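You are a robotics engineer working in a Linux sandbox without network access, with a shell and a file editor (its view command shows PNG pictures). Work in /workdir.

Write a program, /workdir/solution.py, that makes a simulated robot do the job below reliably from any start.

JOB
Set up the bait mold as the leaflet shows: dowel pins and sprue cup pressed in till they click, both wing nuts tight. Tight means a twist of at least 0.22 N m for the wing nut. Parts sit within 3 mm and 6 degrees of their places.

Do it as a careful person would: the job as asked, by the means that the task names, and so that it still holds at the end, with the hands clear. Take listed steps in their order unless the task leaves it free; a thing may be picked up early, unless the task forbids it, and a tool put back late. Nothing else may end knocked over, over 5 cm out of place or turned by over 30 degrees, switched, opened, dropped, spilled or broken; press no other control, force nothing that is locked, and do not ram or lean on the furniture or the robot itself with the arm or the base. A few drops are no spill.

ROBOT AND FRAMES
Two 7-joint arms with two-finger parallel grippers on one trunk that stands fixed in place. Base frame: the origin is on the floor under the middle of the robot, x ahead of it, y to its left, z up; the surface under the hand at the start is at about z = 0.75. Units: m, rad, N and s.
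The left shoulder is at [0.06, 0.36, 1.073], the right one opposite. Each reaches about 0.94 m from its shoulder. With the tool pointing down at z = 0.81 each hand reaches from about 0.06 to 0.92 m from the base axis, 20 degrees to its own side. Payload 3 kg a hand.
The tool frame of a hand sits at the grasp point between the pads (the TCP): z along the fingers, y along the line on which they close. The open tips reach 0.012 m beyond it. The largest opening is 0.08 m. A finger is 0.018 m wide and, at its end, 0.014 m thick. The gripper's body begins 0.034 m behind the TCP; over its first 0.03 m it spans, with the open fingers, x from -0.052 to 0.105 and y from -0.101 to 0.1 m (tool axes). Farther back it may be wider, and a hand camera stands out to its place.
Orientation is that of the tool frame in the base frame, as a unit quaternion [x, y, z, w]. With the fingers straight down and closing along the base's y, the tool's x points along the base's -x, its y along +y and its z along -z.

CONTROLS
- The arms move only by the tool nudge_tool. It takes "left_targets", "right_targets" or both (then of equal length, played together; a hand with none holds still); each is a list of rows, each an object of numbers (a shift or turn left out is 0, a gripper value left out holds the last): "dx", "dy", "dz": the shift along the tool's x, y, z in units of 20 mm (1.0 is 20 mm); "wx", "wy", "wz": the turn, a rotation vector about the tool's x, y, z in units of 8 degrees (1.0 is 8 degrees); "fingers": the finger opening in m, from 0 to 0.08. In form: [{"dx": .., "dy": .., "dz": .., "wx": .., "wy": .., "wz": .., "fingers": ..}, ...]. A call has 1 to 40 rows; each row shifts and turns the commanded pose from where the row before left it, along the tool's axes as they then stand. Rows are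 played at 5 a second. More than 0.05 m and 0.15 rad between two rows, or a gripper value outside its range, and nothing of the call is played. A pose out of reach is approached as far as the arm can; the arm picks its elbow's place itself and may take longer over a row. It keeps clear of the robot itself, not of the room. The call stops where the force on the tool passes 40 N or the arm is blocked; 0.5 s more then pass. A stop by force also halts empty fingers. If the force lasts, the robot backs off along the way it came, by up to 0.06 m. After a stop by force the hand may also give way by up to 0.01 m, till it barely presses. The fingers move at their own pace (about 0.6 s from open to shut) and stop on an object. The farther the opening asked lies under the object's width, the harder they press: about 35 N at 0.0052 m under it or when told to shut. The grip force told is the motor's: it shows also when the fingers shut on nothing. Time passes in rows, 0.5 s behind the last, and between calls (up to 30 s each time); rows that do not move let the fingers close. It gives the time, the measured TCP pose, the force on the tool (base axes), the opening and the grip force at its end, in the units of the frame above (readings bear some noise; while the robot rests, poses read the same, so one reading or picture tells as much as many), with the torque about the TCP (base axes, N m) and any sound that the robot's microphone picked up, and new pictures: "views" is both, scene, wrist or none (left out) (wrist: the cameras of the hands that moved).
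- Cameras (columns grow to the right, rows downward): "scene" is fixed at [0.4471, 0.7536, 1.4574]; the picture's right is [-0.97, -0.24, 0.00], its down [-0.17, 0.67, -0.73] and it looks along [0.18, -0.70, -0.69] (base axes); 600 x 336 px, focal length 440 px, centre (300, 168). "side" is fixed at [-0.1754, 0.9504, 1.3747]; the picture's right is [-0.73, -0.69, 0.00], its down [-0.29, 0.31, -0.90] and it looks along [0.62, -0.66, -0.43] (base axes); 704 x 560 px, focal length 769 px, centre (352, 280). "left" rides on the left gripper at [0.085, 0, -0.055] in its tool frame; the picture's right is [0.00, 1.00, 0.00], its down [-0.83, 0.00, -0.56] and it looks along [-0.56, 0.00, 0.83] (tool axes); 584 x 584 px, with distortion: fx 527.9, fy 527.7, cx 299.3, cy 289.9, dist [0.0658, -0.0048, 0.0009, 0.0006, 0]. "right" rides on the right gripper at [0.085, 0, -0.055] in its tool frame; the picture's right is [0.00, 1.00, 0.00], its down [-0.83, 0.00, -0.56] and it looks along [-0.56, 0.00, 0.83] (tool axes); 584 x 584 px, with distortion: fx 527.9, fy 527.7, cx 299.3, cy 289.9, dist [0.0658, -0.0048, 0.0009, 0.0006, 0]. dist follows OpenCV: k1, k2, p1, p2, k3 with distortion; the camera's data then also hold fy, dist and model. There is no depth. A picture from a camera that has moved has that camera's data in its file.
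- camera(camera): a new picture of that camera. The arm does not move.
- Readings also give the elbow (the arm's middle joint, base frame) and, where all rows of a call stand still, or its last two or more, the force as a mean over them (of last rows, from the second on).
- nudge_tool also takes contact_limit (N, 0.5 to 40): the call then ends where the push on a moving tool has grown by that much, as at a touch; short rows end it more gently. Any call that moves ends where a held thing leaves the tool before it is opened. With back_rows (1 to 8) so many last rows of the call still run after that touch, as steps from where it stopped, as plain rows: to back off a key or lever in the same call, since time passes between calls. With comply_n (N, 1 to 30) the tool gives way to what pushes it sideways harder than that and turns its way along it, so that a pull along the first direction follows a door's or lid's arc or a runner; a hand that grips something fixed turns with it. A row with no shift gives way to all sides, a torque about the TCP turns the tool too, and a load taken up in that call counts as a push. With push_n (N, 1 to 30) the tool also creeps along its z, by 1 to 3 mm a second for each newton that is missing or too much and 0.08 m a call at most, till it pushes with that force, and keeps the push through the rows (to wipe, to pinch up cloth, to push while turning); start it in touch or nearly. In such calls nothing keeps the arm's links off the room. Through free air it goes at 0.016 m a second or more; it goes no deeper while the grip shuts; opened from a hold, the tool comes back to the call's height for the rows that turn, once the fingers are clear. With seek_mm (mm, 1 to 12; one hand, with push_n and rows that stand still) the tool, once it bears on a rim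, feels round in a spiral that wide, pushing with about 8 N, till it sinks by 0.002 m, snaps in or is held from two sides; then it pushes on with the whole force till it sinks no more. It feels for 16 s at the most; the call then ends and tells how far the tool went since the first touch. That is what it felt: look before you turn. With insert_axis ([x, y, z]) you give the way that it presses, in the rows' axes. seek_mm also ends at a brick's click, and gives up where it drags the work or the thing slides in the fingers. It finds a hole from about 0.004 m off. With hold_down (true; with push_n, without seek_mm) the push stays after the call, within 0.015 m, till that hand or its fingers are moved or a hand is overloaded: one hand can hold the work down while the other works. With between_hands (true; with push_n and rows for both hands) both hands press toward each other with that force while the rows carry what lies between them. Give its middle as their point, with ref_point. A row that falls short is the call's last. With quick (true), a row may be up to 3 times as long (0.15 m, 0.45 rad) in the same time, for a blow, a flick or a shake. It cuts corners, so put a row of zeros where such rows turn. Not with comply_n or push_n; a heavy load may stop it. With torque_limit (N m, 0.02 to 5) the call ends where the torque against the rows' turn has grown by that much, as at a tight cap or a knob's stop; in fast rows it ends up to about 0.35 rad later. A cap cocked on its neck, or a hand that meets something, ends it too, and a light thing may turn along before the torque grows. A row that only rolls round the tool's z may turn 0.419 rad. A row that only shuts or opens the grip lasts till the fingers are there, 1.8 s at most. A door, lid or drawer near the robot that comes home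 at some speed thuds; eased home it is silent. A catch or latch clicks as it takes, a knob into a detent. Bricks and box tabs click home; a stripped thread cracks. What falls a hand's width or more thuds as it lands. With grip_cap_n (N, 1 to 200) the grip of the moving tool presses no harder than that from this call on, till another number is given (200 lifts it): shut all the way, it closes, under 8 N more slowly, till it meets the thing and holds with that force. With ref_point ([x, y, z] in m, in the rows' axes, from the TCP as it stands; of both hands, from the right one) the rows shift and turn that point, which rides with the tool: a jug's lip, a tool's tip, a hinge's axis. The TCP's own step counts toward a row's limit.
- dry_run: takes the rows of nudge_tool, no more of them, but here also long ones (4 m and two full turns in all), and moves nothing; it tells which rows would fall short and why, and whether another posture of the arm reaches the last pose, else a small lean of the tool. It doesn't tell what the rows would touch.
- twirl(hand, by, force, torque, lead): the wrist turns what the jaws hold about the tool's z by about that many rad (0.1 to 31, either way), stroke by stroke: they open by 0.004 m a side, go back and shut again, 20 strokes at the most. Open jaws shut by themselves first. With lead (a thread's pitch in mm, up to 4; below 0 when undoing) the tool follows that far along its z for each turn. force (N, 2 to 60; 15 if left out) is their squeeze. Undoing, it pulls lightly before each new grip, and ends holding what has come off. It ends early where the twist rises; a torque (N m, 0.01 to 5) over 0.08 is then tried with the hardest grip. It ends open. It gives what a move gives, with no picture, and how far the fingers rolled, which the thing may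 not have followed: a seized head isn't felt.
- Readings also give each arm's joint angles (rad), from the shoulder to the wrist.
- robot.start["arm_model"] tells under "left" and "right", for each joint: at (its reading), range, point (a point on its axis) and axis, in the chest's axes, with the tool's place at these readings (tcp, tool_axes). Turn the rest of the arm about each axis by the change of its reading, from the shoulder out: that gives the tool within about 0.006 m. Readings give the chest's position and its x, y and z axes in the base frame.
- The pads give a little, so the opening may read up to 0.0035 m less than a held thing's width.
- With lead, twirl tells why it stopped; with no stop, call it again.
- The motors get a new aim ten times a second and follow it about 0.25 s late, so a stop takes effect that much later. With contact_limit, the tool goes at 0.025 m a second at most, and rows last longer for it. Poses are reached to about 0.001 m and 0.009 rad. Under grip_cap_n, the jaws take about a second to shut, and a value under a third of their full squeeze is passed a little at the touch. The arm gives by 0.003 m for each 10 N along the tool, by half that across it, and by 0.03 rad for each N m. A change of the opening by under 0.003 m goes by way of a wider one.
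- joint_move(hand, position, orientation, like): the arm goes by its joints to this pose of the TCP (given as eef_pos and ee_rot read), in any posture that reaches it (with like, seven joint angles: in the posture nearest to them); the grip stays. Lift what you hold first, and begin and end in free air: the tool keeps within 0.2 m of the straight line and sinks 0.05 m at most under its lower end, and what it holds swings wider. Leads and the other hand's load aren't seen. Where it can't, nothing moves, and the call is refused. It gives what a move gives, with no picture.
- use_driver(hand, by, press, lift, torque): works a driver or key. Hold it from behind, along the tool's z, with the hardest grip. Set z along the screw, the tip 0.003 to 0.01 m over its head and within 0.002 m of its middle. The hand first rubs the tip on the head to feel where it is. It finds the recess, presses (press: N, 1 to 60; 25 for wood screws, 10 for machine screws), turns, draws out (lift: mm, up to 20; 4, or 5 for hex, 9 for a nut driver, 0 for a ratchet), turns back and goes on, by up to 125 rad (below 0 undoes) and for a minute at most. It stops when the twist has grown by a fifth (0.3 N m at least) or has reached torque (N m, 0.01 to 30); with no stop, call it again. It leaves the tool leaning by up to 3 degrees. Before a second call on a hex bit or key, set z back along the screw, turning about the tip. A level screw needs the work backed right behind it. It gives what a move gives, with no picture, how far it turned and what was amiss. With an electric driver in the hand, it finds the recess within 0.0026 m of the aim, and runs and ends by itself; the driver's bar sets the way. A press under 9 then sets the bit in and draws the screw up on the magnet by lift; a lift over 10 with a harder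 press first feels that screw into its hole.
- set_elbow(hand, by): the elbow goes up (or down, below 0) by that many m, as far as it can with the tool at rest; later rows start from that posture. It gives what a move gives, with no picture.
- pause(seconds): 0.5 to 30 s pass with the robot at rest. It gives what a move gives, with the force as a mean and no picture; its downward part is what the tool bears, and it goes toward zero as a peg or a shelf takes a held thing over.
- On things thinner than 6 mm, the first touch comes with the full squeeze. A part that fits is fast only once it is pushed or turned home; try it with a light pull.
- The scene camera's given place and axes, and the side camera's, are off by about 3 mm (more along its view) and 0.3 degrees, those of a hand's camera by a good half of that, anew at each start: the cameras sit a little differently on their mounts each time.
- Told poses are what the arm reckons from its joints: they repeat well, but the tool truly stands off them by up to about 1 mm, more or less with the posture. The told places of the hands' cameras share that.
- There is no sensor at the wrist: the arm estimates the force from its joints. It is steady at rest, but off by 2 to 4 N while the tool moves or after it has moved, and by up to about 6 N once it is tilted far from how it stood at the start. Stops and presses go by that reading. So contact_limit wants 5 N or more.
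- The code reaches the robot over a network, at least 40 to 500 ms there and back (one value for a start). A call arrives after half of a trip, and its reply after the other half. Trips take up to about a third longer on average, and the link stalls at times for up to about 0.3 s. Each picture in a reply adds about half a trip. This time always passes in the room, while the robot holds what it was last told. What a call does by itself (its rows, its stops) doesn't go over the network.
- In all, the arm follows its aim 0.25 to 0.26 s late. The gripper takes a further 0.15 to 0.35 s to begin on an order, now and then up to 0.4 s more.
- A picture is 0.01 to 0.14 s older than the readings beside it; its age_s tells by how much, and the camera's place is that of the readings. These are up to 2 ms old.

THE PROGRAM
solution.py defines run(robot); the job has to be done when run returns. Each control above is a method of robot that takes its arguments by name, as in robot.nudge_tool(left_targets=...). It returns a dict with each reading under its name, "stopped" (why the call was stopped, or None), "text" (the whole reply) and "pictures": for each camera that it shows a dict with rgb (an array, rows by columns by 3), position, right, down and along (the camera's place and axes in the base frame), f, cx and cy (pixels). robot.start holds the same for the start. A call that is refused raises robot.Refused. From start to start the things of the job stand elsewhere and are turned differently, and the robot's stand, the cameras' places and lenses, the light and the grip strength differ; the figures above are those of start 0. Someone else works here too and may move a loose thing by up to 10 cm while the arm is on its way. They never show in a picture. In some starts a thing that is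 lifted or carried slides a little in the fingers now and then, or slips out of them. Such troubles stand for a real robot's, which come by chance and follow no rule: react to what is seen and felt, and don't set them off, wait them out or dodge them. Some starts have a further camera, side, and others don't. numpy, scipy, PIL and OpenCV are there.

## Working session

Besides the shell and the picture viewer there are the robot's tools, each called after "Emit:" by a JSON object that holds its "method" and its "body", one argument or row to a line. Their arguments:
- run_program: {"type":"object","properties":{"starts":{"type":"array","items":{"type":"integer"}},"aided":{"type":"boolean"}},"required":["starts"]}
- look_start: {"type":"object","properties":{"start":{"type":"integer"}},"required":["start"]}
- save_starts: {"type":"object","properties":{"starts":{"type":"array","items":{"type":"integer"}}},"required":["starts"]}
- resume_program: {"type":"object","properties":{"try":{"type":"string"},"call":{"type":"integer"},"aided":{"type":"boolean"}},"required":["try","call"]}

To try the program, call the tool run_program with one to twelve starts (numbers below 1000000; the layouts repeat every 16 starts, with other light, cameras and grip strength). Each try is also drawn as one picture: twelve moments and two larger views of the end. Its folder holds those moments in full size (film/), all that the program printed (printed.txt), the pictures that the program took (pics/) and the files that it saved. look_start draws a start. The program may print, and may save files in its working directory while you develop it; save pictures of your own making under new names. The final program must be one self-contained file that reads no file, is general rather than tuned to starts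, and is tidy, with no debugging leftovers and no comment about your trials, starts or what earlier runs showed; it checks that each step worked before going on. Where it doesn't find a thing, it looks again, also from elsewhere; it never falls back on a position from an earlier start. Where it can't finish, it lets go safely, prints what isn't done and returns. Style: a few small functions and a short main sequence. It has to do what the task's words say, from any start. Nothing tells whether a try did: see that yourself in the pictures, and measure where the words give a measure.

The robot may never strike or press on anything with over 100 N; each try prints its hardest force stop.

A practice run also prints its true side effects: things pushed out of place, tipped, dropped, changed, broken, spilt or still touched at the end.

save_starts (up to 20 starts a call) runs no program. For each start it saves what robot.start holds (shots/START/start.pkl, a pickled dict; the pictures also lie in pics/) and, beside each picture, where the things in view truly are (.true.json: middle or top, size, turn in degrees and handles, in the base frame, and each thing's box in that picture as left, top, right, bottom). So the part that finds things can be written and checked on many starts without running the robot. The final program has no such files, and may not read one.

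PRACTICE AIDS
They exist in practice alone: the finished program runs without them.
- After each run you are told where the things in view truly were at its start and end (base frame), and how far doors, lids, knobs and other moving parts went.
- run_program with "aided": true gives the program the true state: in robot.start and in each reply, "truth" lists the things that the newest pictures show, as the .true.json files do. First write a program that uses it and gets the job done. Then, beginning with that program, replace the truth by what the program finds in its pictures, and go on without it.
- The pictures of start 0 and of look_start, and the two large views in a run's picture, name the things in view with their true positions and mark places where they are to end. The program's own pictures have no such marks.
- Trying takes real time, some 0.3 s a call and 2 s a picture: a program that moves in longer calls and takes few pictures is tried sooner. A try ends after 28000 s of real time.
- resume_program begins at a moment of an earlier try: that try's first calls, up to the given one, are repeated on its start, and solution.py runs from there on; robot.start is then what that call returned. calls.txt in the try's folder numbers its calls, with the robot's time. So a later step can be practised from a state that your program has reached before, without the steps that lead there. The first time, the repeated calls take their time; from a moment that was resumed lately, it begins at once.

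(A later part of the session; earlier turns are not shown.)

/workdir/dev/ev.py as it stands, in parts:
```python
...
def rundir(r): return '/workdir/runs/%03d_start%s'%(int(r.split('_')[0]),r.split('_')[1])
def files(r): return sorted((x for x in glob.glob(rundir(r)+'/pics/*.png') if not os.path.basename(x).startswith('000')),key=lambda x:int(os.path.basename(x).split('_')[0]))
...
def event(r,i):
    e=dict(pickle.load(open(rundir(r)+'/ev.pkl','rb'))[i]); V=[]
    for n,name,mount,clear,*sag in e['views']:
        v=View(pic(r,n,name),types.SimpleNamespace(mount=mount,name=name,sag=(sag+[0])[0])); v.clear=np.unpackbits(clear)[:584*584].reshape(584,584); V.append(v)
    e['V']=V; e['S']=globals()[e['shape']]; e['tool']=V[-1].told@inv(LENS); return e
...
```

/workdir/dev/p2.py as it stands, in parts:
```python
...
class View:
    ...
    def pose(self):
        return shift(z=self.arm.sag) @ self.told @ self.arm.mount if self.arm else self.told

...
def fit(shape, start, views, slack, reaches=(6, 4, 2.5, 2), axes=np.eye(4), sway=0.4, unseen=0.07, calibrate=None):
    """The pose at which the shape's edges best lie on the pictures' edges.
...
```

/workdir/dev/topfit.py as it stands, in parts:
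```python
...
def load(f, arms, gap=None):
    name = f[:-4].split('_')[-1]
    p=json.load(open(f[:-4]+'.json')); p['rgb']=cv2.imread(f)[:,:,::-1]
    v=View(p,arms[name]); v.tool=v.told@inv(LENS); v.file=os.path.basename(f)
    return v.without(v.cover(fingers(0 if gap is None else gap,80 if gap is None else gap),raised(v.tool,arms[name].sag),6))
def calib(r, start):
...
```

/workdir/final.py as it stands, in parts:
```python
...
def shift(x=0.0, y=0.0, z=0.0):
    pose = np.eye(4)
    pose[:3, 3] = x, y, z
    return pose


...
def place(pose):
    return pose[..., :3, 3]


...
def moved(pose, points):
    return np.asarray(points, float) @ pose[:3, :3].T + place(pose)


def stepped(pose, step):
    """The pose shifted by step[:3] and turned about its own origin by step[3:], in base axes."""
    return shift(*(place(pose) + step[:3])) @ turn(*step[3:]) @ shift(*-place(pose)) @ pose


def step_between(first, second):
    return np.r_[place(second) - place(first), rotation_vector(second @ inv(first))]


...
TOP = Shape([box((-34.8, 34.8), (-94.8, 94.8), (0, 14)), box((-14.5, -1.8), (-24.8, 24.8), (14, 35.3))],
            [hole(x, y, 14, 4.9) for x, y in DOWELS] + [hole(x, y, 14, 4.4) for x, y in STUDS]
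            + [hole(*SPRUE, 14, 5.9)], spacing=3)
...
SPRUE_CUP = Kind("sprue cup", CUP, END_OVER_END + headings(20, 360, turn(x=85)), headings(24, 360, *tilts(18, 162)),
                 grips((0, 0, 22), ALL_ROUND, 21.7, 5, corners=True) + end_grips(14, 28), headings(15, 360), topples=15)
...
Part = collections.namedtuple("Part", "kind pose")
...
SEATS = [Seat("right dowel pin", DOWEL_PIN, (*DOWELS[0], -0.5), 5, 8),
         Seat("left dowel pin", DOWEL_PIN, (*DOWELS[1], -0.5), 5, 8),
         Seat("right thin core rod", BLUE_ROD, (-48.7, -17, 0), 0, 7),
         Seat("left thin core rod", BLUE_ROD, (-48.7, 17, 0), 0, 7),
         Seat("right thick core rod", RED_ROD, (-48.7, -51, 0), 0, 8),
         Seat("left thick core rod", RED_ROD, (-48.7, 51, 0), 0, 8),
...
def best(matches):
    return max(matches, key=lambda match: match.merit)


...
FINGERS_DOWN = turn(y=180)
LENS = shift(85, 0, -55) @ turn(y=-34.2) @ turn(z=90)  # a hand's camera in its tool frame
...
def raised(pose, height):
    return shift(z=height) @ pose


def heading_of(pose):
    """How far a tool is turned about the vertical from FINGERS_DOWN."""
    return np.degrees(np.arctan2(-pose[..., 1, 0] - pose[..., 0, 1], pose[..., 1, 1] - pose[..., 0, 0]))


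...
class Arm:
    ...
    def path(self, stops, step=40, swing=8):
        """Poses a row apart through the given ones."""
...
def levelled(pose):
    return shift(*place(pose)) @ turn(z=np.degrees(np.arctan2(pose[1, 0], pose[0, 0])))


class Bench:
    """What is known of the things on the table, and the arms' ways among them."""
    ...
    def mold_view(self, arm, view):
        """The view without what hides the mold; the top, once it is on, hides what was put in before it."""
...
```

View /workdir/v/a.png

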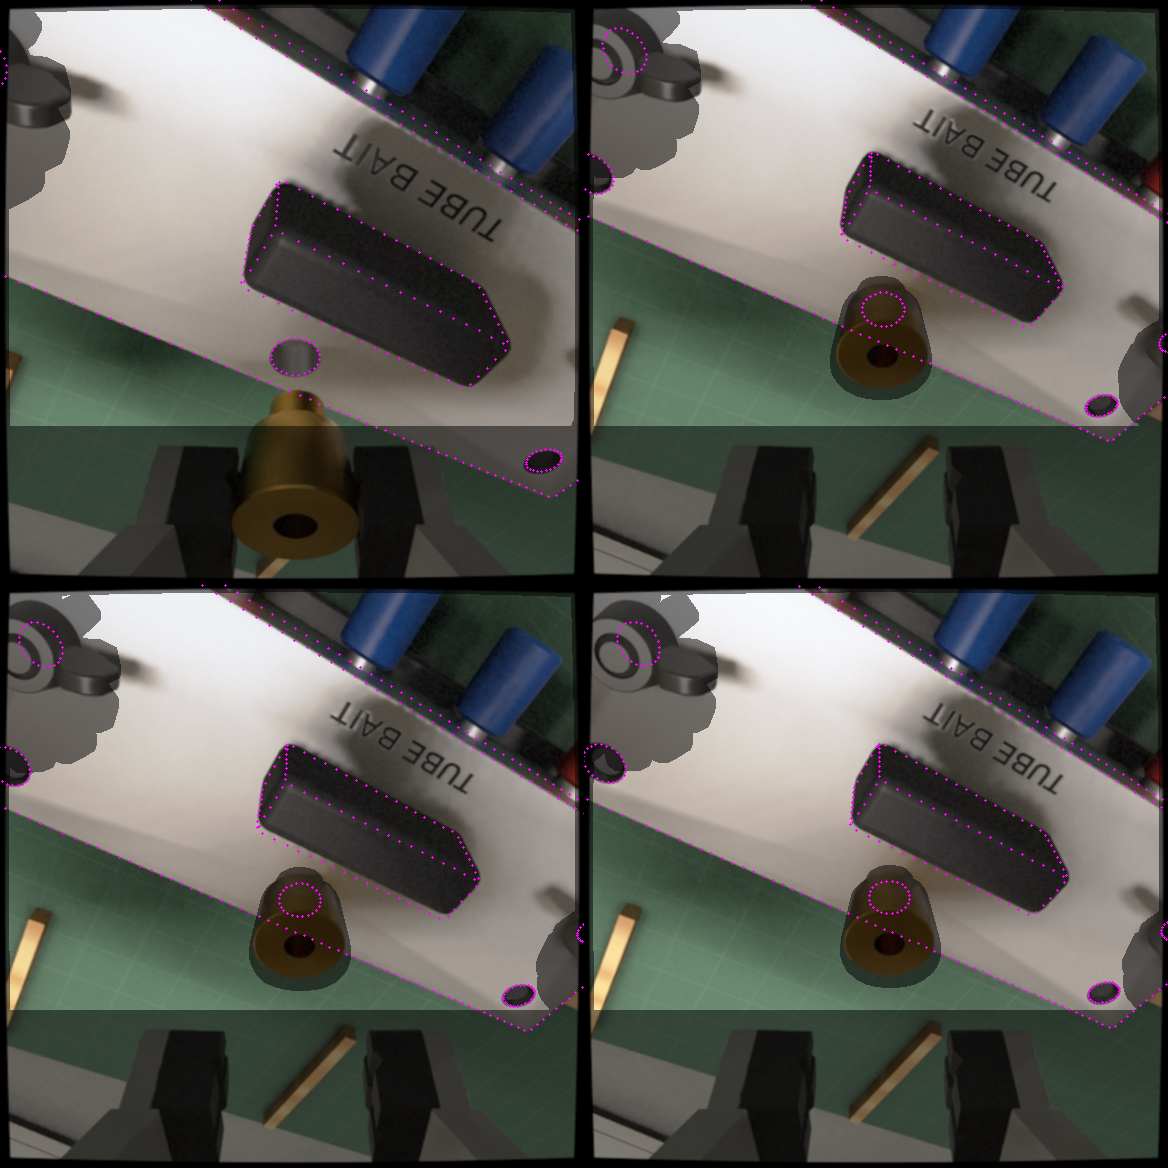

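```bash
cd /workdir && python3 - <<'E'
exec(open('/workdir/dev/ev.py').read())
for r in ['36_%d'%s for s in range(124,132)]+['37_%d'%s for s in range(132,140)]:
    F=files(r); o=[]
    for f in F[-2:]:
        p=json.load(open(f[:-4]+'.json')); T=shift(*1000*np.array(p['position'])); T[:3,:3]=np.transpose([p['right'],p['down'],p['along']]); T=T@inv(LENS)
        o.append('%s %s h%.0f'%(os.path.basename(f),place(T),heading_of(T)))
    print(r,*o)
for f in files('37_132')[-42:]:
    p=json.load(open(f[:-4]+'.json')); T=shift(*1000*np.array(p['position'])); T[:3,:3]=np.transpose([p['right'],p['down'],p['along']]); T=T@inv(LENS)
    if T[2,3]<880: print(os.path.basename(f),place(T),'h%.0f'%heading_of(T))
E
grep -h "measure_mold" runs/030_start11[6-9]/log.txt | cut -c1-130 | awk '{print}' | tail -28
```

```text
36_124 452_right.png [660.96  48.25 843.41] h31 459_right.png [661.14  48.06 859.93] h30
36_125 482_left.png [561.53  52.49 843.52] h-30 493_left.png [563.74  50.7  860.23] h-30
36_126 457_right.png [611.07 -99.31 844.27] h30 463_right.png [611.24 -99.42 860.73] h30
36_127 454_right.png [660.98   0.25 843.15] h30 465_right.png [662.09   0.71 858.52] h31
36_128 452_left.png [611.47 101.24 843.3 ] h-30 463_left.png [612.86 100.51 858.4 ] h-30
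36_129 541_right.png [698.87 -98.52 841.27] h-1 547_right.png [710.05 -99.47 861.19] h15
36_130 452_left.png [660.44  51.12 842.21] h-30 462_left.png [661.16  51.4  860.99] h-30
36_131 447_right.png [662.73  -0.8  842.54] h29 459_right.png [661.79  -0.75 857.8 ] h30
37_132 733_right.png [ 710.77 -103.86  840.2 ] h29 744_right.png [ 709.11 -105.12  865.98] h29
37_133 582_right.png [560.78  99.94 842.03] h30 595_right.png [562.77 100.32 859.59] h30
37_134 457_left.png [613.1   98.81 842.05] h-30 465_left.png [612.91  99.12 859.42] h-30
37_135 442_right.png [708.31 -49.06 844.24] h30 448_right.png [710.63 -49.66 860.55] h30
37_136 562_left.png [662.3   99.99 842.29] h-30 568_left.png [662.83  98.95 858.66] h-30
37_137 437_right.png [613.63  -0.33 842.5 ] h30 445_right.png [614.87  -0.42 859.03] h30
37_138 409_right.png [711.3   -0.95 841.15] h29 420_right.png [712.3   -1.51 859.24] h30
37_139 464_left.png [711.34  47.1  842.48] h-31 470_left.png [711.63  47.3  858.51] h-31
469_left.png [678.91 -21.65 854.84] h-76
471_right.png [ 783.12 -368.16  869.65] h-0
472_right.png [ 787.62 -371.42  868.83] h80
475_right.png [ 788.27 -365.7   832.47] h87
484_right.png [ 711.27 -100.14  842.8 ] h30
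496_right.png [ 710.14 -101.71  865.13] h29
511_right.png [ 711.28 -101.36  863.44] h13
522_right.png [ 710.3  -102.93  838.33] h29
536_right.png [ 709.14 -103.17  864.22] h29
550_right.png [ 711.36 -100.9   865.28] h-2
563_right.png [ 709.27 -102.79  838.57] h29
575_right.png [ 709.06 -102.96  865.54] h29
586_right.png [ 711.37 -100.97  862.27] h-5
597_right.png [ 709.41 -102.79  840.01] h29
604_right.png [ 709.19 -102.34  865.88] h29
613_right.png [ 711.49 -101.    862.18] h177
627_right.png [ 710.52 -102.19  839.45] h30
636_right.png [ 709.3  -102.41  840.72] h29
649_right.png [ 710.16 -105.36  862.14] h29
659_right.png [ 711.28 -100.8   862.83] h158
671_right.png [ 708.92 -103.11  838.47] h29
680_right.png [ 709.11 -102.53  866.26] h29
696_right.png [ 711.37 -101.3   862.86] h176
703_right.png [ 709.3  -103.53  839.73] h29
715_right.png [ 708.35 -102.73  865.84] h30
724_right.png [ 711.71 -101.53  863.42] h-22
733_right.png [ 710.77 -103.86  840.2 ] h29
744_right.png [ 709.11 -105.12  865.98] h29
 472.4 c226  measure_mold e65 m592/0.71 [587.6 100.1 786.3] t0 y0 d[ 0.2 -0.  -0.1  0.2 -0.1 -0.1]  
 608.7 c288  measure_mold e67 m622/0.60 [587.6  99.8 786.8] t0 y0 d[-0.  -0.3  0.5  0.3 -0.1  0.1]  
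 640.9 c301  measure_mold e72 m690/0.63 [586.7 100.9 786.7] t0 y-0 d[-0.9  1.1 -0.1  0.1  0.3 -0.3]  
 649.3 c306  measure_mold e74 m756/0.67 [586.8 100.8 787.4] t0 y0 d[ 0.1 -0.1  0.7  0.1  0.4  0. ]  
 779.4 c365  measure_mold e76 m607/0.56 [586.6 100.7 786.5] t0 y0 d[-0.2 -0.1 -0.8  0.  -0.1  0.1]  
 804.7 c377  measure_mold e81 m363/0.48 [587.2 100.7 786.2] t0 y-0 d[ 0.6  0.  -0.3 -0.2 -0.  -0.2]  
 814.9 c385  measure_mold e83 m416/0.49 [586.5 101.2 786.8] t1 y0 d[-0.7  0.5  0.6  0.1 -0.5  0.3]  
 155.3 c37   measure_mold e7 m850/0.65 [687.6 -49.6 785.9] t0 y-0 d[-1.3 -0.8  0.3 -0.   0.1 -0.1]  
 185.4 c50   measure_mold e9 m922/0.69 [687.5 -49.8 785.9] t0 y-0 d[-0.1 -0.2  0.   0.   0.1 -0. ]  
 230.9 c70   measure_mold e13 m1233/0.71 [687.5 -49.5 785.8] t0 y-0 d[ 0.   0.2 -0.2 -0.1  0.1  0. ]  
 241.9 c75   measure_mold e15 m1068/0.73 [687.4 -49.5 786. ] t0 y-0 d[-0.1  0.   0.2 -0.1  0.   0. ]  
 296.2 c97   measure_mold e19 m1255/0.86 [688.7 -48.7 786. ] t0 y-0 d[ 1.3  0.8  0.  -0.1 -0.3  0. ]  
 306.8 c102  measure_mold e21 m1398/0.85 [688.8 -48.8 785.7] t0 y-0 d[ 0.1 -0.1 -0.3  0.  -0.2 -0. ]  
 347.4 c119  measure_mold e26 m1257/0.88 [688.7 -48.9 785.9] t0 y-0 d[-0.1 -0.1  0.2  0.1 -0.3 -0. ]  
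 365.1 c130  measure_mold e28 m963/0.87 [688.9 -48.8 785.9] t0 y-0 d[ 0.2  0.1 -0.1  0.  -0.1  0. ]  
 406.1 c147  measure_mold e34 m930/0.79 [688.5 -48.8 785.7] t0 y-0 d[-0.4 -0.  -0.1  0.  -0.1  0. ]  
 423.8 c158  measure_mold e36 m713/0.86 [688.8 -48.5 785.7] t0 y-0 d[ 0.3  0.3 -0.   0.1  0.2 -0. ]  
 459.0 c171  measure_mold e43 m1007/0.80 [688.5 -48.9 785.7] t0 y-0 d[-0.3 -0.4 -0.   0.  -0.  -0.2]  
 476.5 c182  measure_mold e45 m697/0.88 [688.6 -48.9 785.9] t0 y-0 d[ 0.2 -0.1  0.2 -0.   0.1  0.1]  
 502.0 c188  measure_mold e51 m1007/0.77 [687.6 -49.5 785.7] t0 y-0 d[-1.1 -0.5 -0.2 -0.   0.1  0.1]  
 583.1 c223  measure_mold e57 m640/0.59 [686.7 -49.8 785.8] t0 y0 d[-0.9 -0.3  0.1  0.   0.   0. ]  
 598.5 c232  measure_mold e59 m633/0.60 [686.7 -49.8 785.6] t0 y0 d[ 0.1  0.  -0.2  0.1  0.1  0. ]  
 759.4 c293  measure_mold e61 m630/0.57 [686.3 -50.  785.4] t0 y-0 d[-0.4 -0.2 -0.2  0.1 -0.1 -0.2]  
 798.0 c310  measure_mold e66 m606/0.61 [686.2 -49.6 785.4] t1 y-1 d[-0.1  0.4 -0.  -0.2 -0.7 -0.4]  
 810.1 c316  measure_mold e68 m560/0.64 [686.1 -49.9 785.7] t1 y-1 d[-0.  -0.3  0.3 -0.4 -0.7 -0. ]  
 985.3 c384  measure_mold e70 m543/0.63 [685.9 -50.  785.9] t1 y-0 d[-0.3 -0.1  0.2 -0.4 -0.7  0.1]  
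1021.0 c400  measure_mold e75 m412/0.52 [686.5 -50.  785.6] t0 y0 d[ 0.6 -0.  -0.2  0.1  0.1  0.5]  
1039.1 c411  measure_mold e77 m332/0.49 [686.4 -50.2 785.8] t0 y-0 d[-0.1 -0.2  0.1  0.1  0.3 -0.2]  
```

```bash
cd /workdir && cat > dev/topfit2.py <<'E'
import sys
exec(open('/workdir/dev/ev.py').read())
rs=sys.argv[1:]
rng=np.random.default_rng(0)
VAR={'old':(3,3,2,.15,.15,1.5),'pin':(3,3,.02,.02,.02,1.5),'mid':(3,3,.06,.04,.04,1.5)}
rows=[]
for r in rs:
    E=pickle.load(open(rundir(r)+'/ev.pkl','rb')); z0=[e for e in E if e['tag']=='cal'][0]['pose'][2,3]
    last={}
    for i,e in enumerate(E):
        if e['tag'] in('mold','cal') and e['shape']=='MOLD': last[e['views'][0][1]]=e['pose']
        if e['tag']=='mold' and e['shape']=='TOP':
            e=event(r,i); v=e['V'][0]; ref=levelled(last[v.arm.name]); o=[]
            for name,sl in VAR.items():
                res=[]
                for k in range(4):
                    st=stepped(e['start'],np.r_[rng.normal(0,1.2,2),0,0,0,rng.normal(0,.4)]*(k>0))
                    if name!='old': st=raised(st,z0-st[2,3])
                    m=fit(TOP,st,[v],sl,(20,8,5,4,3,2.5),sway=.02)
                    spot=moved(inv(ref),place(e['tool']))*[1,1,0]
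                    res.append([*(moved(levelled(m.pose),spot)-moved(ref,spot))[:2],m.pose[2,3]-z0,m.share])
                o.append(res)
            rows.append((r,i,np.array(o)))
pickle.dump(rows,open('/tmp/tf_%s.pkl'%rs[0],'wb'))
E
(python3 dev/topfit2.py 30_116 30_117 30_118 30_119 30_120 30_121 30_122 30_123 25_108 25_109 & python3 dev/topfit2.py 24_100 24_101 24_102 24_103 24_104 24_105 24_106 24_107 25_111 25_113 25_115; wait); python3 - <<'E'
import pickle,glob,numpy as np
np.set_printoptions(suppress=True,linewidth=200,precision=2)
R=[x for f in glob.glob('/tmp/tf_*.pkl') for x in pickle.load(open(f,'rb'))]
A=np.array([x[2] for x in R]); print(A.shape)
for j,n in enumerate(('old','pin','mid')):
    a=A[:,j]; d=np.hypot(a[...,0],a[...,1])
    print(n,'mean',a.mean((0,1)),'sd',a.std((0,1)),'spread',np.percentile(np.ptp(a[...,:3],axis=1).max(1),[50,90,99,100]),'d',np.percentile(d,[50,90,99,100]),'z',np.percentile(a[...,2],[0,1,99,100]),'share min',np.percentile(a[...,3],[0,1,10]))
E
grep -h "contact_limit': [12]5" runs/030_*/log.txt runs/024_*/log.txt | grep -o "z8[0-9.]*" | sort | tr '\n' ' '
```

```text
(168, 3, 4, 4)
old mean [-0.07  0.16  0.3   0.63] sd [0.79 0.69 0.34 0.09] spread [0.02 0.75 1.51 2.16] d [0.8  1.59 2.89 3.42] z [-0.57 -0.32  1.31  2.15] share min [0.38 0.4  0.52]
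pin mean [-0.01  0.14  0.    0.57] sd [0.79 0.72 0.01 0.09] spread [0.01 0.08 0.75 5.6 ] d [0.75 1.69 2.66 5.12] z [-0.02 -0.02  0.02  0.03] share min [0.34 0.38 0.43]
mid mean [-0.01  0.15  0.03  0.58] sd [0.79 0.72 0.06 0.09] spread [0.01 0.11 1.28 4.77] d [0.74 1.68 2.66 5.29] z [-0.1  -0.09  0.19  0.21] share min [0.37 0.4  0.45]
z809.3 z809.5 z809.6 z809.6 z809.6 z809.7 z809.8 z809.9 z809.9 z810.0 z810.0 z810.0 z810.0 z810.0 z810.1 z810.1 z810.1 z810.2 z810.2 z810.2 z810.2 z810.2 z810.3 z810.3 z810.3 z810.3 z810.3 z810.4 z810.5 z810.6 z810.6 z810.7 z811.0 z813.7 z829.7 z829.8 z829.8 z829.9 z829.9 z830.0 z830.0 z830.1 z830.2 z830.4 z830.4 z830.5 z830.6 z830.6 z830.7 z830.7 z830.8 
```

```bash
cd /workdir && cat > dev/topfit3.py <<'E'
exec(open('/workdir/dev/topfit.py').read().split("if __name__")[0])
R=[x for f in glob.glob('/tmp/tf_*.pkl') for x in pickle.load(open(f,'rb'))]
for r,i,a in R:
    if np.ptp(a[:,:,:3],axis=1).max()>1.3 or a[...,3].min()<.38: print(r,i,*[a[j].round(2).tolist() for j in range(3)],sep='\n   ')
r='37_132'; arms,mold,out=calib(r,shift(688,-100,786))
b=Bench.__new__(Bench); b.mold=mold; b.loose=[]; b.seated={s:shift(*s.spot) for s in SEATS[:9]}
rng=np.random.default_rng(1)
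for n,gap in ((484,21),(496,26),(522,21),(536,26)):
    v=load(glob.glob(rundir(r)+'/pics/%03d_*.png'%n)[0],arms,gap); arm=types.SimpleNamespace(load=None,pose=v.tool)
    b.seated.pop(SEATS[9],0)
    if gap==21: arm.load=Part(SPRUE_CUP,inv(shift(0,0,27)@FINGERS_DOWN))
    else: b.seated[SEATS[9]]=shift(24,0,7)
    b.mold=stepped(mold,[-2,-.4,.3,0,0,-.15]); w=b.mold_view(arm,v)
    for name,sl in (('old',(3,3,2,.15,.15,1.5)),('mid',(3,3,.06,.04,.04,1.5)),('pin',(3,3,.02,.02,.02,1.5))):
        o=[]
        for d in ([-2,-.4,.3],[-2.3,0,.5],[-1.5,-1,0],[0,0,0],[-2.5,-1.7,4.5]):
            st=stepped(mold,[*d[:2],d[2]*(name=='old'),0,0,-.15]); m=fit(TOP,st,[w],sl,(20,8,5,4,3,2.5),sway=.02); o.append('%s %.2f'%(step_between(mold,m.pose)[:3].round(1),m.share))
        print(n,name,*o)
E
python3 dev/topfit3.py
```

```text
24_100
   90
   [[1.02, 2.35, 0.0, 0.63], [1.02, 2.35, -0.0, 0.62], [1.02, 2.22, -0.01, 0.63], [0.35, 0.7, 0.85, 0.63]]
   [[1.04, 2.3, 0.01, 0.63], [1.04, 2.28, 0.01, 0.63], [1.04, 2.3, 0.01, 0.62], [1.03, 2.28, 0.01, 0.62]]
   [[1.02, 2.25, 0.06, 0.63], [1.02, 2.25, 0.06, 0.63], [1.01, 2.24, 0.06, 0.63], [1.02, 2.24, 0.06, 0.63]]
24_102
   85
   [[-0.45, 1.43, 0.39, 0.44], [0.07, 0.09, -0.32, 0.54], [0.07, 0.13, -0.33, 0.54], [0.05, 0.1, -0.31, 0.54]]
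   [[-0.15, 1.31, -0.0, 0.43], [-0.13, 0.71, -0.01, 0.46], [-0.13, 0.72, -0.01, 0.46], [-0.15, 1.3, -0.0, 0.43]]
   [[-0.14, 1.29, -0.01, 0.44], [-0.08, 0.63, -0.06, 0.48], [-0.14, 1.3, -0.01, 0.44], [-0.09, 0.64, -0.06, 0.48]]
24_103
   85
   [[-2.29, -2.52, 0.27, 0.61], [-2.29, -2.53, 0.28, 0.61], [-2.33, -2.12, 0.39, 0.64], [-2.3, -2.54, 0.29, 0.61]]
   [[-2.15, -1.88, 0.0, 0.59], [-2.15, -1.88, 0.0, 0.59], [-2.15, -1.87, 0.0, 0.58], [-2.15, -1.88, 0.0, 0.59]]
   [[-2.15, -1.88, 0.01, 0.59], [-2.15, -0.33, 0.02, 0.53], [-2.17, -2.37, 0.05, 0.56], [-2.15, -1.89, 0.01, 0.6]]
24_104
   90
   [[0.87, -0.02, 0.05, 0.64], [-0.31, -1.47, 0.72, 0.66], [0.87, -0.03, 0.04, 0.65], [0.86, -0.04, 0.07, 0.65]]
   [[0.66, 0.1, 0.0, 0.46], [0.66, 0.1, 0.0, 0.46], [0.66, 0.09, -0.0, 0.46], [0.69, 0.09, -0.0, 0.47]]
   [[0.68, 0.06, -0.01, 0.47], [0.71, 0.07, -0.01, 0.48], [0.64, -0.65, 0.01, 0.56], [0.68, 0.07, -0.01, 0.47]]
24_105
   89
   [[1.17, 1.17, 0.07, 0.74], [0.17, -0.21, 1.17, 0.51], [1.14, 0.27, 0.14, 0.71], [1.13, 0.26, 0.16, 0.71]]
   [[1.22, 1.12, -0.01, 0.68], [1.21, 0.44, -0.0, 0.64], [1.21, 0.48, -0.0, 0.64], [1.21, 0.49, -0.0, 0.64]]
   [[1.23, 1.14, -0.04, 0.69], [1.21, 0.42, -0.01, 0.65], [1.23, 1.14, -0.04, 0.69], [1.23, 1.14, -0.04, 0.69]]
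25_113
   85
   [[-0.1, 0.06, 0.08, 0.49], [-0.07, 0.07, -0.01, 0.49], [-0.67, -0.22, 0.75, 0.47], [-1.69, -0.84, 2.15, 0.51]]
   [[-0.04, 0.42, 0.01, 0.48], [-0.03, 0.43, 0.01, 0.48], [-0.03, 0.43, 0.01, 0.48], [-0.04, 0.42, 0.01, 0.48]]
   [[-0.07, 0.26, 0.08, 0.49], [-0.08, 0.25, 0.08, 0.48], [-0.07, 0.28, 0.08, 0.49], [-0.07, 0.28, 0.08, 0.49]]
25_115
   89
   [[0.04, 0.48, 0.38, 0.57], [-0.39, 1.3, 0.64, 0.58], [0.04, 0.49, 0.37, 0.57], [0.04, 0.48, 0.38, 0.57]]
   [[0.27, 1.36, -0.01, 0.57], [0.27, 1.36, -0.01, 0.57], [0.26, 0.5, -0.0, 0.55], [0.27, 1.37, -0.01, 0.57]]
   [[0.29, 1.39, -0.05, 0.58], [0.27, 0.51, -0.02, 0.56], [0.28, 1.4, -0.05, 0.58], [0.28, 5.28, -0.04, 0.53]]
30_118
   83
   [[-0.63, 1.12, 0.53, 0.49], [-0.63, 1.12, 0.54, 0.49], [-0.63, 1.12, 0.54, 0.49], [-0.63, 1.12, 0.54, 0.49]]
   [[-0.27, 0.71, 0.02, 0.34], [-0.04, 0.61, -0.0, 0.45], [-0.32, 0.73, 0.02, 0.34], [-0.32, 0.74, 0.02, 0.34]]
   [[-0.45, 0.85, 0.17, 0.38], [-0.45, 0.84, 0.17, 0.38], [-0.45, 0.84, 0.17, 0.38], [-0.46, 0.85, 0.17, 0.38]]
30_120
   75
   [[-0.5, -0.19, 0.08, 0.6], [-0.51, -0.19, 0.08, 0.59], [-0.51, -0.19, 0.08, 0.59], [-0.51, -0.19, 0.09, 0.6]]
   [[-0.69, -0.18, 0.01, 0.47], [-0.63, -0.27, 0.0, 0.37], [-0.73, -0.14, 0.01, 0.5], [-0.71, -0.17, 0.01, 0.51]]
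   [[-0.68, -0.17, 0.03, 0.48], [-0.68, -0.2, 0.03, 0.48], [-0.7, -0.16, 0.03, 0.5], [-0.68, -0.2, 0.03, 0.48]]
30_120
   77
   [[-0.73, -0.81, 0.49, 0.56], [-0.73, -0.81, 0.5, 0.56], [-0.73, -0.81, 0.5, 0.56], [-0.73, -0.81, 0.51, 0.56]]
   [[-0.65, -1.14, 0.0, 0.36], [-0.65, -1.14, 0.01, 0.38], [-0.65, -1.14, 0.0, 0.38], [-0.65, -1.15, 0.0, 0.38]]
   [[-0.75, -1.03, 0.09, 0.37], [-0.77, -0.97, 0.11, 0.41], [-0.8, -0.93, 0.12, 0.43], [-0.78, -0.97, 0.11, 0.4]]
25_108
   88
   [[1.11, -0.71, 0.34, 0.66], [1.12, -0.7, 0.33, 0.66], [1.11, -0.7, 0.34, 0.66], [0.66, -0.93, 1.01, 0.5]]
   [[1.23, -0.61, 0.01, 0.65], [1.23, -0.62, 0.01, 0.65], [1.23, -0.62, 0.01, 0.65], [1.19, 4.98, 0.01, 0.59]]
   [[1.22, -0.65, 0.06, 0.65], [1.22, -0.65, 0.06, 0.65], [1.22, -0.65, 0.06, 0.66], [1.22, -0.65, 0.06, 0.65]]
484 old [-0.9 -0.5  0. ] 0.38 [-0.9 -0.5 -0. ] 0.38 [-0.9 -0.5  0. ] 0.38 [-0.9 -0.5 -0. ] 0.38 [-2.9 -1.6  2. ] 0.43
484 mid [-0.9 -0.5  0. ] 0.36 [-0.9 -0.5  0. ] 0.37 [-0.9 -0.5  0. ] 0.37 [-0.9 -0.5  0. ] 0.37 [-0.9 -0.5  0. ] 0.36
484 pin [-0.9 -0.5  0. ] 0.36 [-0.9 -0.5  0. ] 0.36 [-0.9 -0.5  0. ] 0.36 [-0.9 -0.5  0. ] 0.36 [-0.9 -0.5  0. ] 0.36
496 old [-0.7  0.1 -0.3] 0.44 [-0.7  0.1 -0.2] 0.45 [-0.7  0.1 -0.3] 0.44 [-0.7  0.1 -0.2] 0.45 [-3.2 -3.4  3. ] 0.48
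496 mid [-0.7  0.1 -0.1] 0.42 [-0.7  0.1 -0.1] 0.42 [-0.7  0.1 -0.1] 0.42 [-0.7  0.1 -0.1] 0.42 [-0.7  0.1 -0.1] 0.42
496 pin [-0.8  0.1 -0. ] 0.39 [-0.8  0.1 -0. ] 0.39 [-0.8  0.1 -0. ] 0.39 [-0.8  0.1 -0. ] 0.39 [-0.8  0.1 -0. ] 0.39
522 old [-0.6 -0.5 -1. ] 0.45 [-0.7 -0.5 -0.9] 0.43 [-0.7 -0.5 -0.9] 0.43 [-0.6 -0.5 -1. ] 0.45 [-3.5 -3.   2.3] 0.38
522 mid [-1.1 -0.7 -0. ] 0.35 [-1.1 -0.7 -0. ] 0.35 [-1.1 -0.7 -0. ] 0.36 [-1.1 -0.7 -0. ] 0.36 [-1.1 -0.7 -0. ] 0.36
522 pin [-1.2 -0.7 -0. ] 0.35 [-1.2 -0.7 -0. ] 0.35 [-1.2 -0.7 -0. ] 0.35 [-1.2 -0.7 -0. ] 0.35 [-1.2 -0.7 -0. ] 0.35
536 old [-0.5 -0.5 -0.5] 0.45 [-0.5 -0.6 -0.5] 0.45 [-0.5 -0.5 -0.5] 0.45 [-0.6 -0.5 -0.4] 0.45 [-3.3 -3.9  3.1] 0.46
536 mid [-0.7 -0.3 -0.1] 0.43 [-0.7 -0.3 -0.1] 0.43 [-0.7 -0.3 -0.1] 0.43 [-0.7 -0.3 -0.1] 0.43 [-0.7 -0.3 -0.1] 0.43
536 pin [-0.8 -0.3 -0. ] 0.40 [-0.7 -0.3 -0. ] 0.40 [-0.8 -0.3 -0. ] 0.41 [-0.8 -0.3 -0. ] 0.40 [-0.8 -0.3 -0. ] 0.41
```

```bash
cd /workdir && cat > dev/topfit4.py <<'E'
import sys
exec(open('/workdir/dev/ev.py').read()); cv2.setNumThreads(1)
rs=sys.argv[1:]
rng=np.random.default_rng(0)
VAR={'a':(3,3,.1,.1,.1,1.5),'b':(3,3,.2,.15,.15,1.5)}
rows=[]
for r in rs:
    E=pickle.load(open(rundir(r)+'/ev.pkl','rb')); z0=[e for e in E if e['tag']=='cal'][0]['pose'][2,3]
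    for i,e in enumerate(E):
        if e['tag']=='mold' and (e['shape']=='TOP' or i%4==0):
            e=event(r,i); v=e['V'][0]; ref=levelled(e['pose']); o=[]
            offs=[np.r_[rng.normal(0,1.5,2),0,0,0,rng.normal(0,.4)]*(k>0) for k in range(4 if e['shape']=='TOP' else 2)]
            spot=moved(inv(ref),place(e['tool']))*[1,1,0]
            for name,sl in VAR.items():
                res=[]
                for off in offs:
                    st=stepped(e['start'],off); st=raised(st,z0-st[2,3])
                    ms=[fit(e['S'],st,[v],sl,re,sway=.02) for re in ((20,8,5,4,3,2.5),(8,5,4,3,2.5))]
                    res.append([[*(moved(levelled(m.pose),spot)-moved(ref,spot))[:2],m.pose[2,3]-z0,m.share] for m in (ms[0],best(ms))])
                o.append(res)
            far=[fit(e['S'],stepped(ref,[*d,0,0,0,h]),[v],VAR['a'],(20,8,5,4,3,2.5),sway=.02).share for d,h in (((25,10),0),((-40,30),10))]
            rows.append((r,i,e['shape'],np.array(o),far))
pickle.dump(rows,open('/tmp/tg_%s.pkl'%rs[0],'wb'))
E
time (python3 dev/topfit4.py 30_116 30_117 30_118 30_119 30_120 30_121 30_122 30_123 25_108 25_109 & python3 dev/topfit4.py 24_100 24_101 24_102 24_103 24_104 24_105 24_106 24_107 25_111 25_113 25_115; wait); python3 - <<'E'
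import pickle,glob,numpy as np
np.set_printoptions(suppress=True,linewidth=200,precision=2)
R=[x for f in glob.glob('/tmp/tg_*.pkl') for x in pickle.load(open(f,'rb'))]
for sh in ('TOP','MOLD'):
  A=np.array([x[3] for x in R if x[2]==sh]); print(sh,A.shape,'far share',np.percentile([x[4] for x in R if x[2]==sh],[50,90,99,100]))
  for j,n in enumerate('ab'):
    for k,w in enumerate(('one','two')):
        a=A[:,j,:,k]; d=np.hypot(a[...,0],a[...,1])
        print(' ',n,w,'d vs old',np.percentile(d,[50,90,99,100]),'spread',np.percentile(np.ptp(a[...,:3],axis=1).max(1),[50,90,99,100]),'z',np.percentile(a[...,2],[0,1,99,100]),'share',np.percentile(a[...,3],[0,1,10]))
E
```

```text
TOP (168, 2, 4, 2, 4) far share [0.11 0.19 0.27 0.28]
  a one d vs old [0.08 0.43 1.28 6.12] spread [0.01 0.42 3.82 5.98] z [-0.12 -0.09  0.38  0.44] share [0.27 0.4  0.5 ]
  a two d vs old [0.08 0.44 1.28 6.11] spread [0.01 0.41 3.73 5.97] z [-0.12 -0.09  0.38  0.44] share [0.27 0.4  0.5 ]
  b one d vs old [0.05 0.32 1.44 6.07] spread [0.02 0.68 3.84 6.31] z [-0.43 -0.19  0.73  0.94] share [0.26 0.4  0.51]
  b two d vs old [0.05 0.37 1.28 6.06] spread [0.02 0.64 3.25 6.29] z [-0.44 -0.2   0.73  0.94] share [0.27 0.41 0.52]
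MOLD (51, 2, 2, 2, 4) far share [0.07 0.16 0.19 0.19]
  a one d vs old [0.03 0.09 0.16 1.12] spread [0.   0.01 0.57 1.12] z [-0.09 -0.09  0.4   0.4 ] share [0.59 0.59 0.69]
  a two d vs old [0.03 0.09 0.16 1.12] spread [0.   0.01 0.57 1.12] z [-0.09 -0.09  0.4   0.4 ] share [0.59 0.59 0.69]
  b one d vs old [0.01 0.03 0.04 1.09] spread [0.   0.01 0.55 1.08] z [-0.18 -0.17  0.55  0.55] share [0.6  0.6  0.69]
  b two d vs old [0.01 0.03 0.04 1.09] spread [0.   0.01 0.55 1.08] z [-0.17 -0.17  0.55  0.55] share [0.6  0.6  0.69]
real	0m50.990s
user	1m33.668s
sys	0m0.781s
```

```bash
cd /workdir && R=runs/037_start133; ls $R/pics | grep png | tail -62 | tr '\n' ' '; echo; R=runs/037_start136; ls $R/pics | grep png | tail -82 | tr '\n' ' '; echo;  awk 'NR>=292 && NR<=325 {printf "%s %s %s; ", $1,$2,substr($4,1,3)}' runs/037_start132/calls.txt; grep -h -B4 -A3 "passed its limit" runs/0{24,25,29,30,31}*/log.txt | cut -c1-170 | head -60
```

```text
382_right.png 383_right.png 384_right.png 386_right.png 387_right.png 388_right.png 390_left.png 391_left.png 392_left.png 393_left.png 395_left.png 396_left.png 398_right.png 399_right.png 400_right.png 401_right.png 402_right.png 404_right.png 405_right.png 406_right.png 408_left.png 409_left.png 410_left.png 411_left.png 413_left.png 414_left.png 416_right.png 417_right.png 418_right.png 419_right.png 420_right.png 421_right.png 432_right.png 433_right.png 434_right.png 436_right.png 437_right.png 450_right.png 451_right.png 452_right.png 453_right.png 454_right.png 467_right.png 468_right.png 469_right.png 470_right.png 471_right.png 472_right.png 481_right.png 482_right.png 483_right.png 484_right.png 485_right.png 488_right.png 500_right.png 506_right.png 569_right.png 570_right.png 571_right.png 575_right.png 582_right.png 595_right.png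 
025_left.png 027_left.png 028_left.png 032_right.png 033_right.png 037_right.png 045_right.png 051_right.png 065_left.png 067_left.png 068_left.png 073_left.png 074_left.png 075_left.png 089_left.png 090_left.png 094_left.png 111_left.png 113_left.png 117_right.png 118_right.png 129_right.png 131_right.png 132_right.png 133_right.png 135_right.png 138_right.png 155_right.png 157_right.png 161_left.png 174_left.png 186_left.png 192_left.png 193_left.png 197_left.png 209_left.png 219_left.png 220_left.png 222_left.png 225_left.png 237_left.png 249_left.png 250_left.png 251_left.png 254_left.png 263_left.png 269_left.png 270_left.png 271_left.png 275_left.png 285_left.png 293_left.png 296_right.png 297_right.png 300_right.png 301_right.png 313_right.png 320_right.png 321_right.png 323_left.png 324_left.png 327_left.png 340_left.png 351_left.png 415_left.png 416_left.png 417_left.png 422_right.png 432_right.png 433_right.png 436_right.png 453_right.png 454_right.png 457_right.png 463_right.png 476_left.png 546_left.png 547_left.png 548_left.png 551_left.png 562_left.png 568_left.png 
292 690.2 dry; 293 694.3 nud; 294 695.8 nud; 295 696.6 nud; 296 697.5 nud; 297 698.3 nud; 298 699.2 nud; 299 700.0 nud; 300 700.9 nud; 301 703.4 nud; 302 706.3 nud; 303 708.1 nud; 304 709.5 nud; 305 714.0 nud; 306 718.0 nud; 307 719.2 nud; 308 720.7 nud; 309 723.1 nud; 310 727.7 nud; 311 734.2 nud; 312 734.3 dry; 313 734.5 dry; 314 741.9 nud; 315 743.0 nud; 316 743.8 nud; 317 744.7 nud; 318 745.7 nud; 319 746.5 nud; 320 747.4 nud; 321 748.3 nud; 322 750.8 nud; 323 753.3 nud; 324 755.1 nud; 325 756.5 nud;  490.9 c212  choose wing nut -> right gap 38 open 47 pick lean 14 head 3; put lean 15 head 75 goal [629.9 -79.7 807.7] t0 y165 
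 497.6 c213  refine e69 m268/0.56 [ 846.  -144.5  750.1] t1 y93 d[ 0.2  0.1  0.  -0.   0.1 -0.4] 
 502.9 c217      r {'contact_limit': 6} z771.8 F [0.8, -0.7, 1.1] Tz -0.06 gap 0.0467  
 505.5 c218      r {'contact_limit': 6} z763.8 F [-2.2, -0.6, 4.5] Tz 0.18 gap 0.0471  
 506.4 c219      r {} z764.3 F [-0.8, -3.1, 0.1] Tz -0.06 gap 0.0384  stopped in row 1 (right hand): the force on the tool passed its limit at 40 N (the readings are from
 507.8 c220  pick_up gap 39.1 
 511.9 c221  measure_mold e70 m308/0.55 [637.9   0.5 786.1] t0 y-0 d[-0.   0.2 -0.1 -0.1 -0.2 -0.1]  
 511.9 c221  measure_load no fit m16/0.27 held [ 2.4  0.  13.3] steady m-75/0.10 slid m16/0.27 
--
 874.1 c327  choose wing nut -> right gap 38 open 56 pick lean 0 head 0; put lean 0 head 60 goal [ 578.5 -178.9  807.2] t0 y150 
 880.7 c328  refine e83 m240/0.52 [ 499.  -206.9  760.6] t0 y91 d[ 0.4  0.2 -0.  -0.   0.1  0.2] vs ng nut [-1.   1.2  0.1] t0
 890.0 c335      r {'contact_limit': 6} z781.2 F [1.2, 0.3, -0.4] Tz 0.09 gap 0.0561  
 893.1 c336      r {'contact_limit': 6} z771.7 F [1.2, -0.4, 2.7] Tz 0.06 gap 0.0561  
 894.4 c337      r {} z771.7 F [2.7, -0.8, 0.5] Tz -0.07 gap 0.0399  stopped in row 1 (right hand): the force on the tool passed its limit at 40 N (the readings are from 
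 896.0 c338  pick_up gap 41.6 
 899.9 c339  measure_mold e84 m356/0.57 [587.  -98.1 785.9] t0 y-0 d[ 0.6  0.8  0.3 -0.1  0.  -0.1] vs ld top [-1.   0.9 -0.4] t0 
 899.9 c339  measure_load no fit m-75/0.02 held [-0.3  0.  10.8] steady m-90/0.01 slid m-75/0.02 
--
1405.5 c500  measure_mold e97 m545/0.72 [644.   48.9 786.5] t0 y0 d[-0.3 -0.9 -0.  -0.  -0.1 -0. ] vs t mold [-3.  -1.1  4. ] t0 
1405.5 c500  measure_load e98 m86/0.32 [594.7  -2.1 810.6] t0 y0 d[-0.2 -0.3 -0.6  0.   0.2  0. ] vs re rod [-0.9 -1.  -0.4] t0 held [1.9 0.3 7.1] steady m86/0.32 slid m8
1414.2 c507  line_up level 792.1 off [ 0.5  0.3 -1.9 -0.2  0.3  0.3] 
1416.0 c508      l {'contact_limit': 7} z807.1 F [1.8, 0.3, 3.7] Tz -0.04 gap 0.0136  stopped in row 4 (left hand): the force on the tool changed by as much
1421.5 c509      l {'push_n': 9, 'seek_mm': 3, 'insert_axis': [-0.006, 0.004, 1.0]} z806.8 F [0.3, 0.3, 1.3] Tz 0.0 gap 0.0136  stopped in row 10 (left hand): the force o
1423.2 c510      l {'contact_limit': 7} z806.8 F [1.1, 0.7, -0.8] Tz -0.06 gap 0.0136  stopped in row 4 (left hand): the force on the tool changed by as much
1426.8 c512  measure_mold e99 m600/0.74 [644.4  48.8 786.8] t0 y0 d[ 0.4 -0.1  0.3  0.  -0.  -0. ] vs t mold [-2.6 -1.2  4.3] t0 
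1426.8 c512  measure_load e100 m50/0.28 [595.2  -2.4 810.1] t0 y0 d[ 0.1  0.2 -0.2  0.   0.   0.2] vs re rod [-0.4 -1.2  0.2] t0 held [1.9 0.1 7.2] steady m50/0.28 slid m
--
1460.0 c524  measure_mold e101 m626/0.76 [644.5  48.9 787.1] t0 y0 d[ 0.1  0.1  0.2  0.  -0.1  0.1] vs t mold [-3.5 -1.1  4.6] t0 
1460.0 c524  measure_load e102 m80/0.31 [595.4  -1.4 811.1] t1 y-0 d[0.7 0.  0.7 0.  0.  0.1] vs re rod [-0.2 -1.5  0.9] t1 held [2.6 0.1 6.5] steady m80/0.31 slid m85/0.
1468.6 c531  line_up level 792.1 off [ 0.2  0.4 -2.1 -0.  -0.3  0. ] 
1470.4 c532      l {'contact_limit': 7} z806.6 F [0.2, 0.6, 1.4] Tz -0.03 gap 0.0136  stopped in row 4 (left hand): the force on the tool changed by as much
1476.3 c533      l {'push_n': 9, 'seek_mm': 3, 'insert_axis': [0.002, -0.004, 1.0]} z806.2 F [0.2, -0.3, 2.4] Tz 0.06 gap 0.0136  stopped in row 10 (left hand): the force
1478.0 c534      l {'contact_limit': 7} z806.2 F [0.7, 1.4, 0.9] Tz -0.05 gap 0.0136  stopped in row 3 (left hand): the force on the tool changed by as much
1479.2 c535  TROUBLE the right thick core rod does not go in
1488.8 c538      l {'contact_limit': 5} z782.6 F [1.4, 0.8, -0.2] Tz 0.11 gap 0.0136  stopped in row 15 (left hand): the force on the tool changed by as muc
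--
 365.6 c140  second_thoughts thin core rod 2v e24 m206/0.44 [510.3 238.2 776.1] t1 y9 d[-0.2  0.6  0.5 -0.1  1.  -1.2] vs re rod [ 1.3  0.7 -2.4] t61 
 365.6 c140  FORCED DRAG
 365.6 c140  plan_to_drag thin core rod [510.3 238.2 776.1] t1 y9 tool [535.3 242.2 795.4] t180 y120 way [-21.7 -12.5   0. ] (6s)
 384.4 c148      l {'contact_limit': 6} z797.8 F [-1.3, -1.4, -0.1] Tz 0.13 gap 0.0  stopped in row 13 (left hand): the force on the tool changed by as muc
 385.9 c149      l {'push_n': 6} z798.8 F [-2.6, 0.6, -0.8] Tz 0.09 gap 0.0  stopped in row 4 (left hand): the force on the tool passed its limit a
 401.5 c153  search 
        thin core rod m50/0.29 [509.6 247.5 775.6] t1 y-5 
 401.5 c153  search  
--
1431.4 c556  choose wing nut -> left gap 14 open 32 pick lean 0 head -15; put lean 0 head -60 goal [529.1 180.8 807.7] t0 y120 
1436.5 c557  refine e112 m238/0.60 [630.6 216.3 759.6] t0 y166 d[ 0.2  0.  -0.  -0.1  0.2  4.1] vs ng nut [ 0.6  1.3 -0.9] t0
1441.5 c560      l {'contact_limit': 6} z779.7 F [-1.4, -1.2, 0.4] Tz 0.02 gap 0.0328  
1444.4 c561      l {'contact_limit': 6} z772.3 F [-2.0, -0.5, 4.6] Tz 0.13 gap 0.0328  
1445.6 c562      l {} z772.3 F [-0.3, -2.2, -2.8] Tz 0.08 gap 0.0224  stopped in row 1 (left hand): the force on the tool passed its limit at 40 N (the readings are from 
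1447.7 c564  TROUBLE the fingers did not close on the wing nut
1447.7 c564  ===== left wing nut
1450.3 c565  second_thoughts wing nut 1v e113 m196/0.59 [630.6 217.8 759.6] t0 y165 d[ 0.1 -1.  -0.  -0.2  0.3  0.3] vs ng nut [ 0.7  0.8 -0.9] t0 
--
 492.6 c176  choose thin core rod -> None 
 492.6 c176  choose thin core rod -> None 
 492.6 c176  plan_to_drag thin core rod [508.5 169.6 769. ] t4 y0 tool [533.9 169.9 787.9] t180 y120 way [25.  0.  0.] (4s)
 513.7 c185      l {'contact_limit': 6} z787.0 F [-1.4, 0.0, -0.4] Tz 0.08 gap 0.0  stopped in row 16 (left hand): the force on the tool changed by as muc
 514.9 c186      l {'push_n': 6} z787.4 F [-1.9, -1.4, -2.7] Tz -0.02 gap 0.0016  stopped in row 3 (left hand): the force on the tool passed its limit a
 529.5 c190  search 
```

```bash
cd /workdir && python3 - <<'E'
s=open('dev/topfit4.py').read()
s=s.replace("VAR={'a':(3,3,.1,.1,.1,1.5),'b':(3,3,.2,.15,.15,1.5)}","VAR={'a':(3,3,.1,.1,.1,1.5),'b':(3,3,.2,.15,.15,1.5)}")
s=s.replace("ms=[fit(e['S'],st,[v],sl,re,sway=.02) for re in ((20,8,5,4,3,2.5),(8,5,4,3,2.5))]","ms=[fit(e['S'],st@shift(y=y),[v],sl,(20,8,5,4,3,2.5),sway=.02) for y in (0,-3,3)]")
s=s.replace("(e['shape']=='TOP' or i%4==0)","(e['shape']=='TOP' or i%8==0)")
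open('dev/topfit4.py','w').write(s)
E
time (python3 dev/topfit4.py 30_116 30_117 30_118 30_119 30_120 30_121 30_122 30_123 25_108 25_109 & python3 dev/topfit4.py 24_100 24_101 24_102 24_103 24_104 24_105 24_106 24_107 25_111 25_113 25_115; wait); python3 - <<'E'
import pickle,glob,numpy as np
np.set_printoptions(suppress=True,linewidth=200,precision=2)
R=[x for f in glob.glob('/tmp/tg_*.pkl') for x in pickle.load(open(f,'rb'))]
for sh in ('TOP','MOLD'):
  A=np.array([x[3] for x in R if x[2]==sh]); print(sh,A.shape,'far share',np.percentile([x[4] for x in R if x[2]==sh],[50,90,99,100]))
  for j,n in enumerate('ab'):
    for k,w in enumerate(('one','three')):
        a=A[:,j,:,k]; d=np.hypot(a[...,0],a[...,1])
        print(' ',n,w,'d vs old',np.percentile(d,[50,90,99,100]),'spread',np.percentile(np.ptp(a[...,:3],axis=1).max(1),[50,90,99,100]),'z',np.percentile(a[...,2],[0,1,99,100]),'share',np.percentile(a[...,3],[0,1,10]))
for x in R:
    if x[2]=='TOP' and abs(x[3][:,:,1,:2]).max()>1.4: print(x[:2],x[3][:,:,1].round(1).tolist())
E
```

```text
TOP (168, 2, 4, 2, 4) far share [0.11 0.19 0.27 0.28]
  a one d vs old [0.08 0.51 1.28 8.15] spread [0.01 0.58 2.   7.81] z [-0.11 -0.09  0.39  0.44] share [0.39 0.41 0.5 ]
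  a three d vs old [0.08 0.42 1.28 1.36] spread [0.01 0.04 0.69 0.71] z [-0.12 -0.1   0.39  0.44] share [0.39 0.42 0.5 ]
  b one d vs old [0.05 0.42 1.26 3.91] spread [0.01 0.66 1.25 3.83] z [-0.43 -0.19  0.73  0.93] share [0.34 0.4  0.52]
  b three d vs old [0.05 0.26 1.25 1.38] spread [0.01 0.22 0.93 1.15] z [-0.44 -0.19  0.81  0.94] share [0.36 0.42 0.52]
MOLD (13, 2, 2, 2, 4) far share [0.07 0.15 0.18 0.18]
  a one d vs old [0.05 0.16 0.17 0.17] spread [0.   0.01 0.01 0.01] z [-0.09 -0.09  0.4   0.4 ] share [0.59 0.59 0.6 ]
  a three d vs old [0.05 0.16 0.17 0.17] spread [0.   0.   0.01 0.01] z [-0.1 -0.1  0.4  0.4] share [0.59 0.59 0.6 ]
  b one d vs old [0.02 0.04 0.04 0.04] spread [0.   0.01 0.01 0.01] z [-0.18 -0.18  0.55  0.55] share [0.6 0.6 0.6]
  b three d vs old [0.01 0.04 0.04 0.04] spread [0.   0.01 0.02 0.02] z [-0.17 -0.17  0.55  0.55] share [0.6 0.6 0.6]
real	1m5.042s
user	1m57.597s
sys	0m0.693s
```

```bash
cd /workdir && P=runs/037_start133/pics; ls $P | grep png | sed -n '62,90p' | tr '\n' ' '
```

```text
260_left.png 272_left.png 337_left.png 340_right.png 341_right.png 345_right.png 358_right.png 359_right.png 360_right.png 361_right.png 363_right.png 366_right.png 381_right.png 382_right.png 383_right.png 384_right.png 386_right.png 387_right.png 388_right.png 390_left.png 391_left.png 392_left.png 393_left.png 395_left.png 396_left.png 398_right.png 399_right.png 400_right.png 401_right.png 
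```

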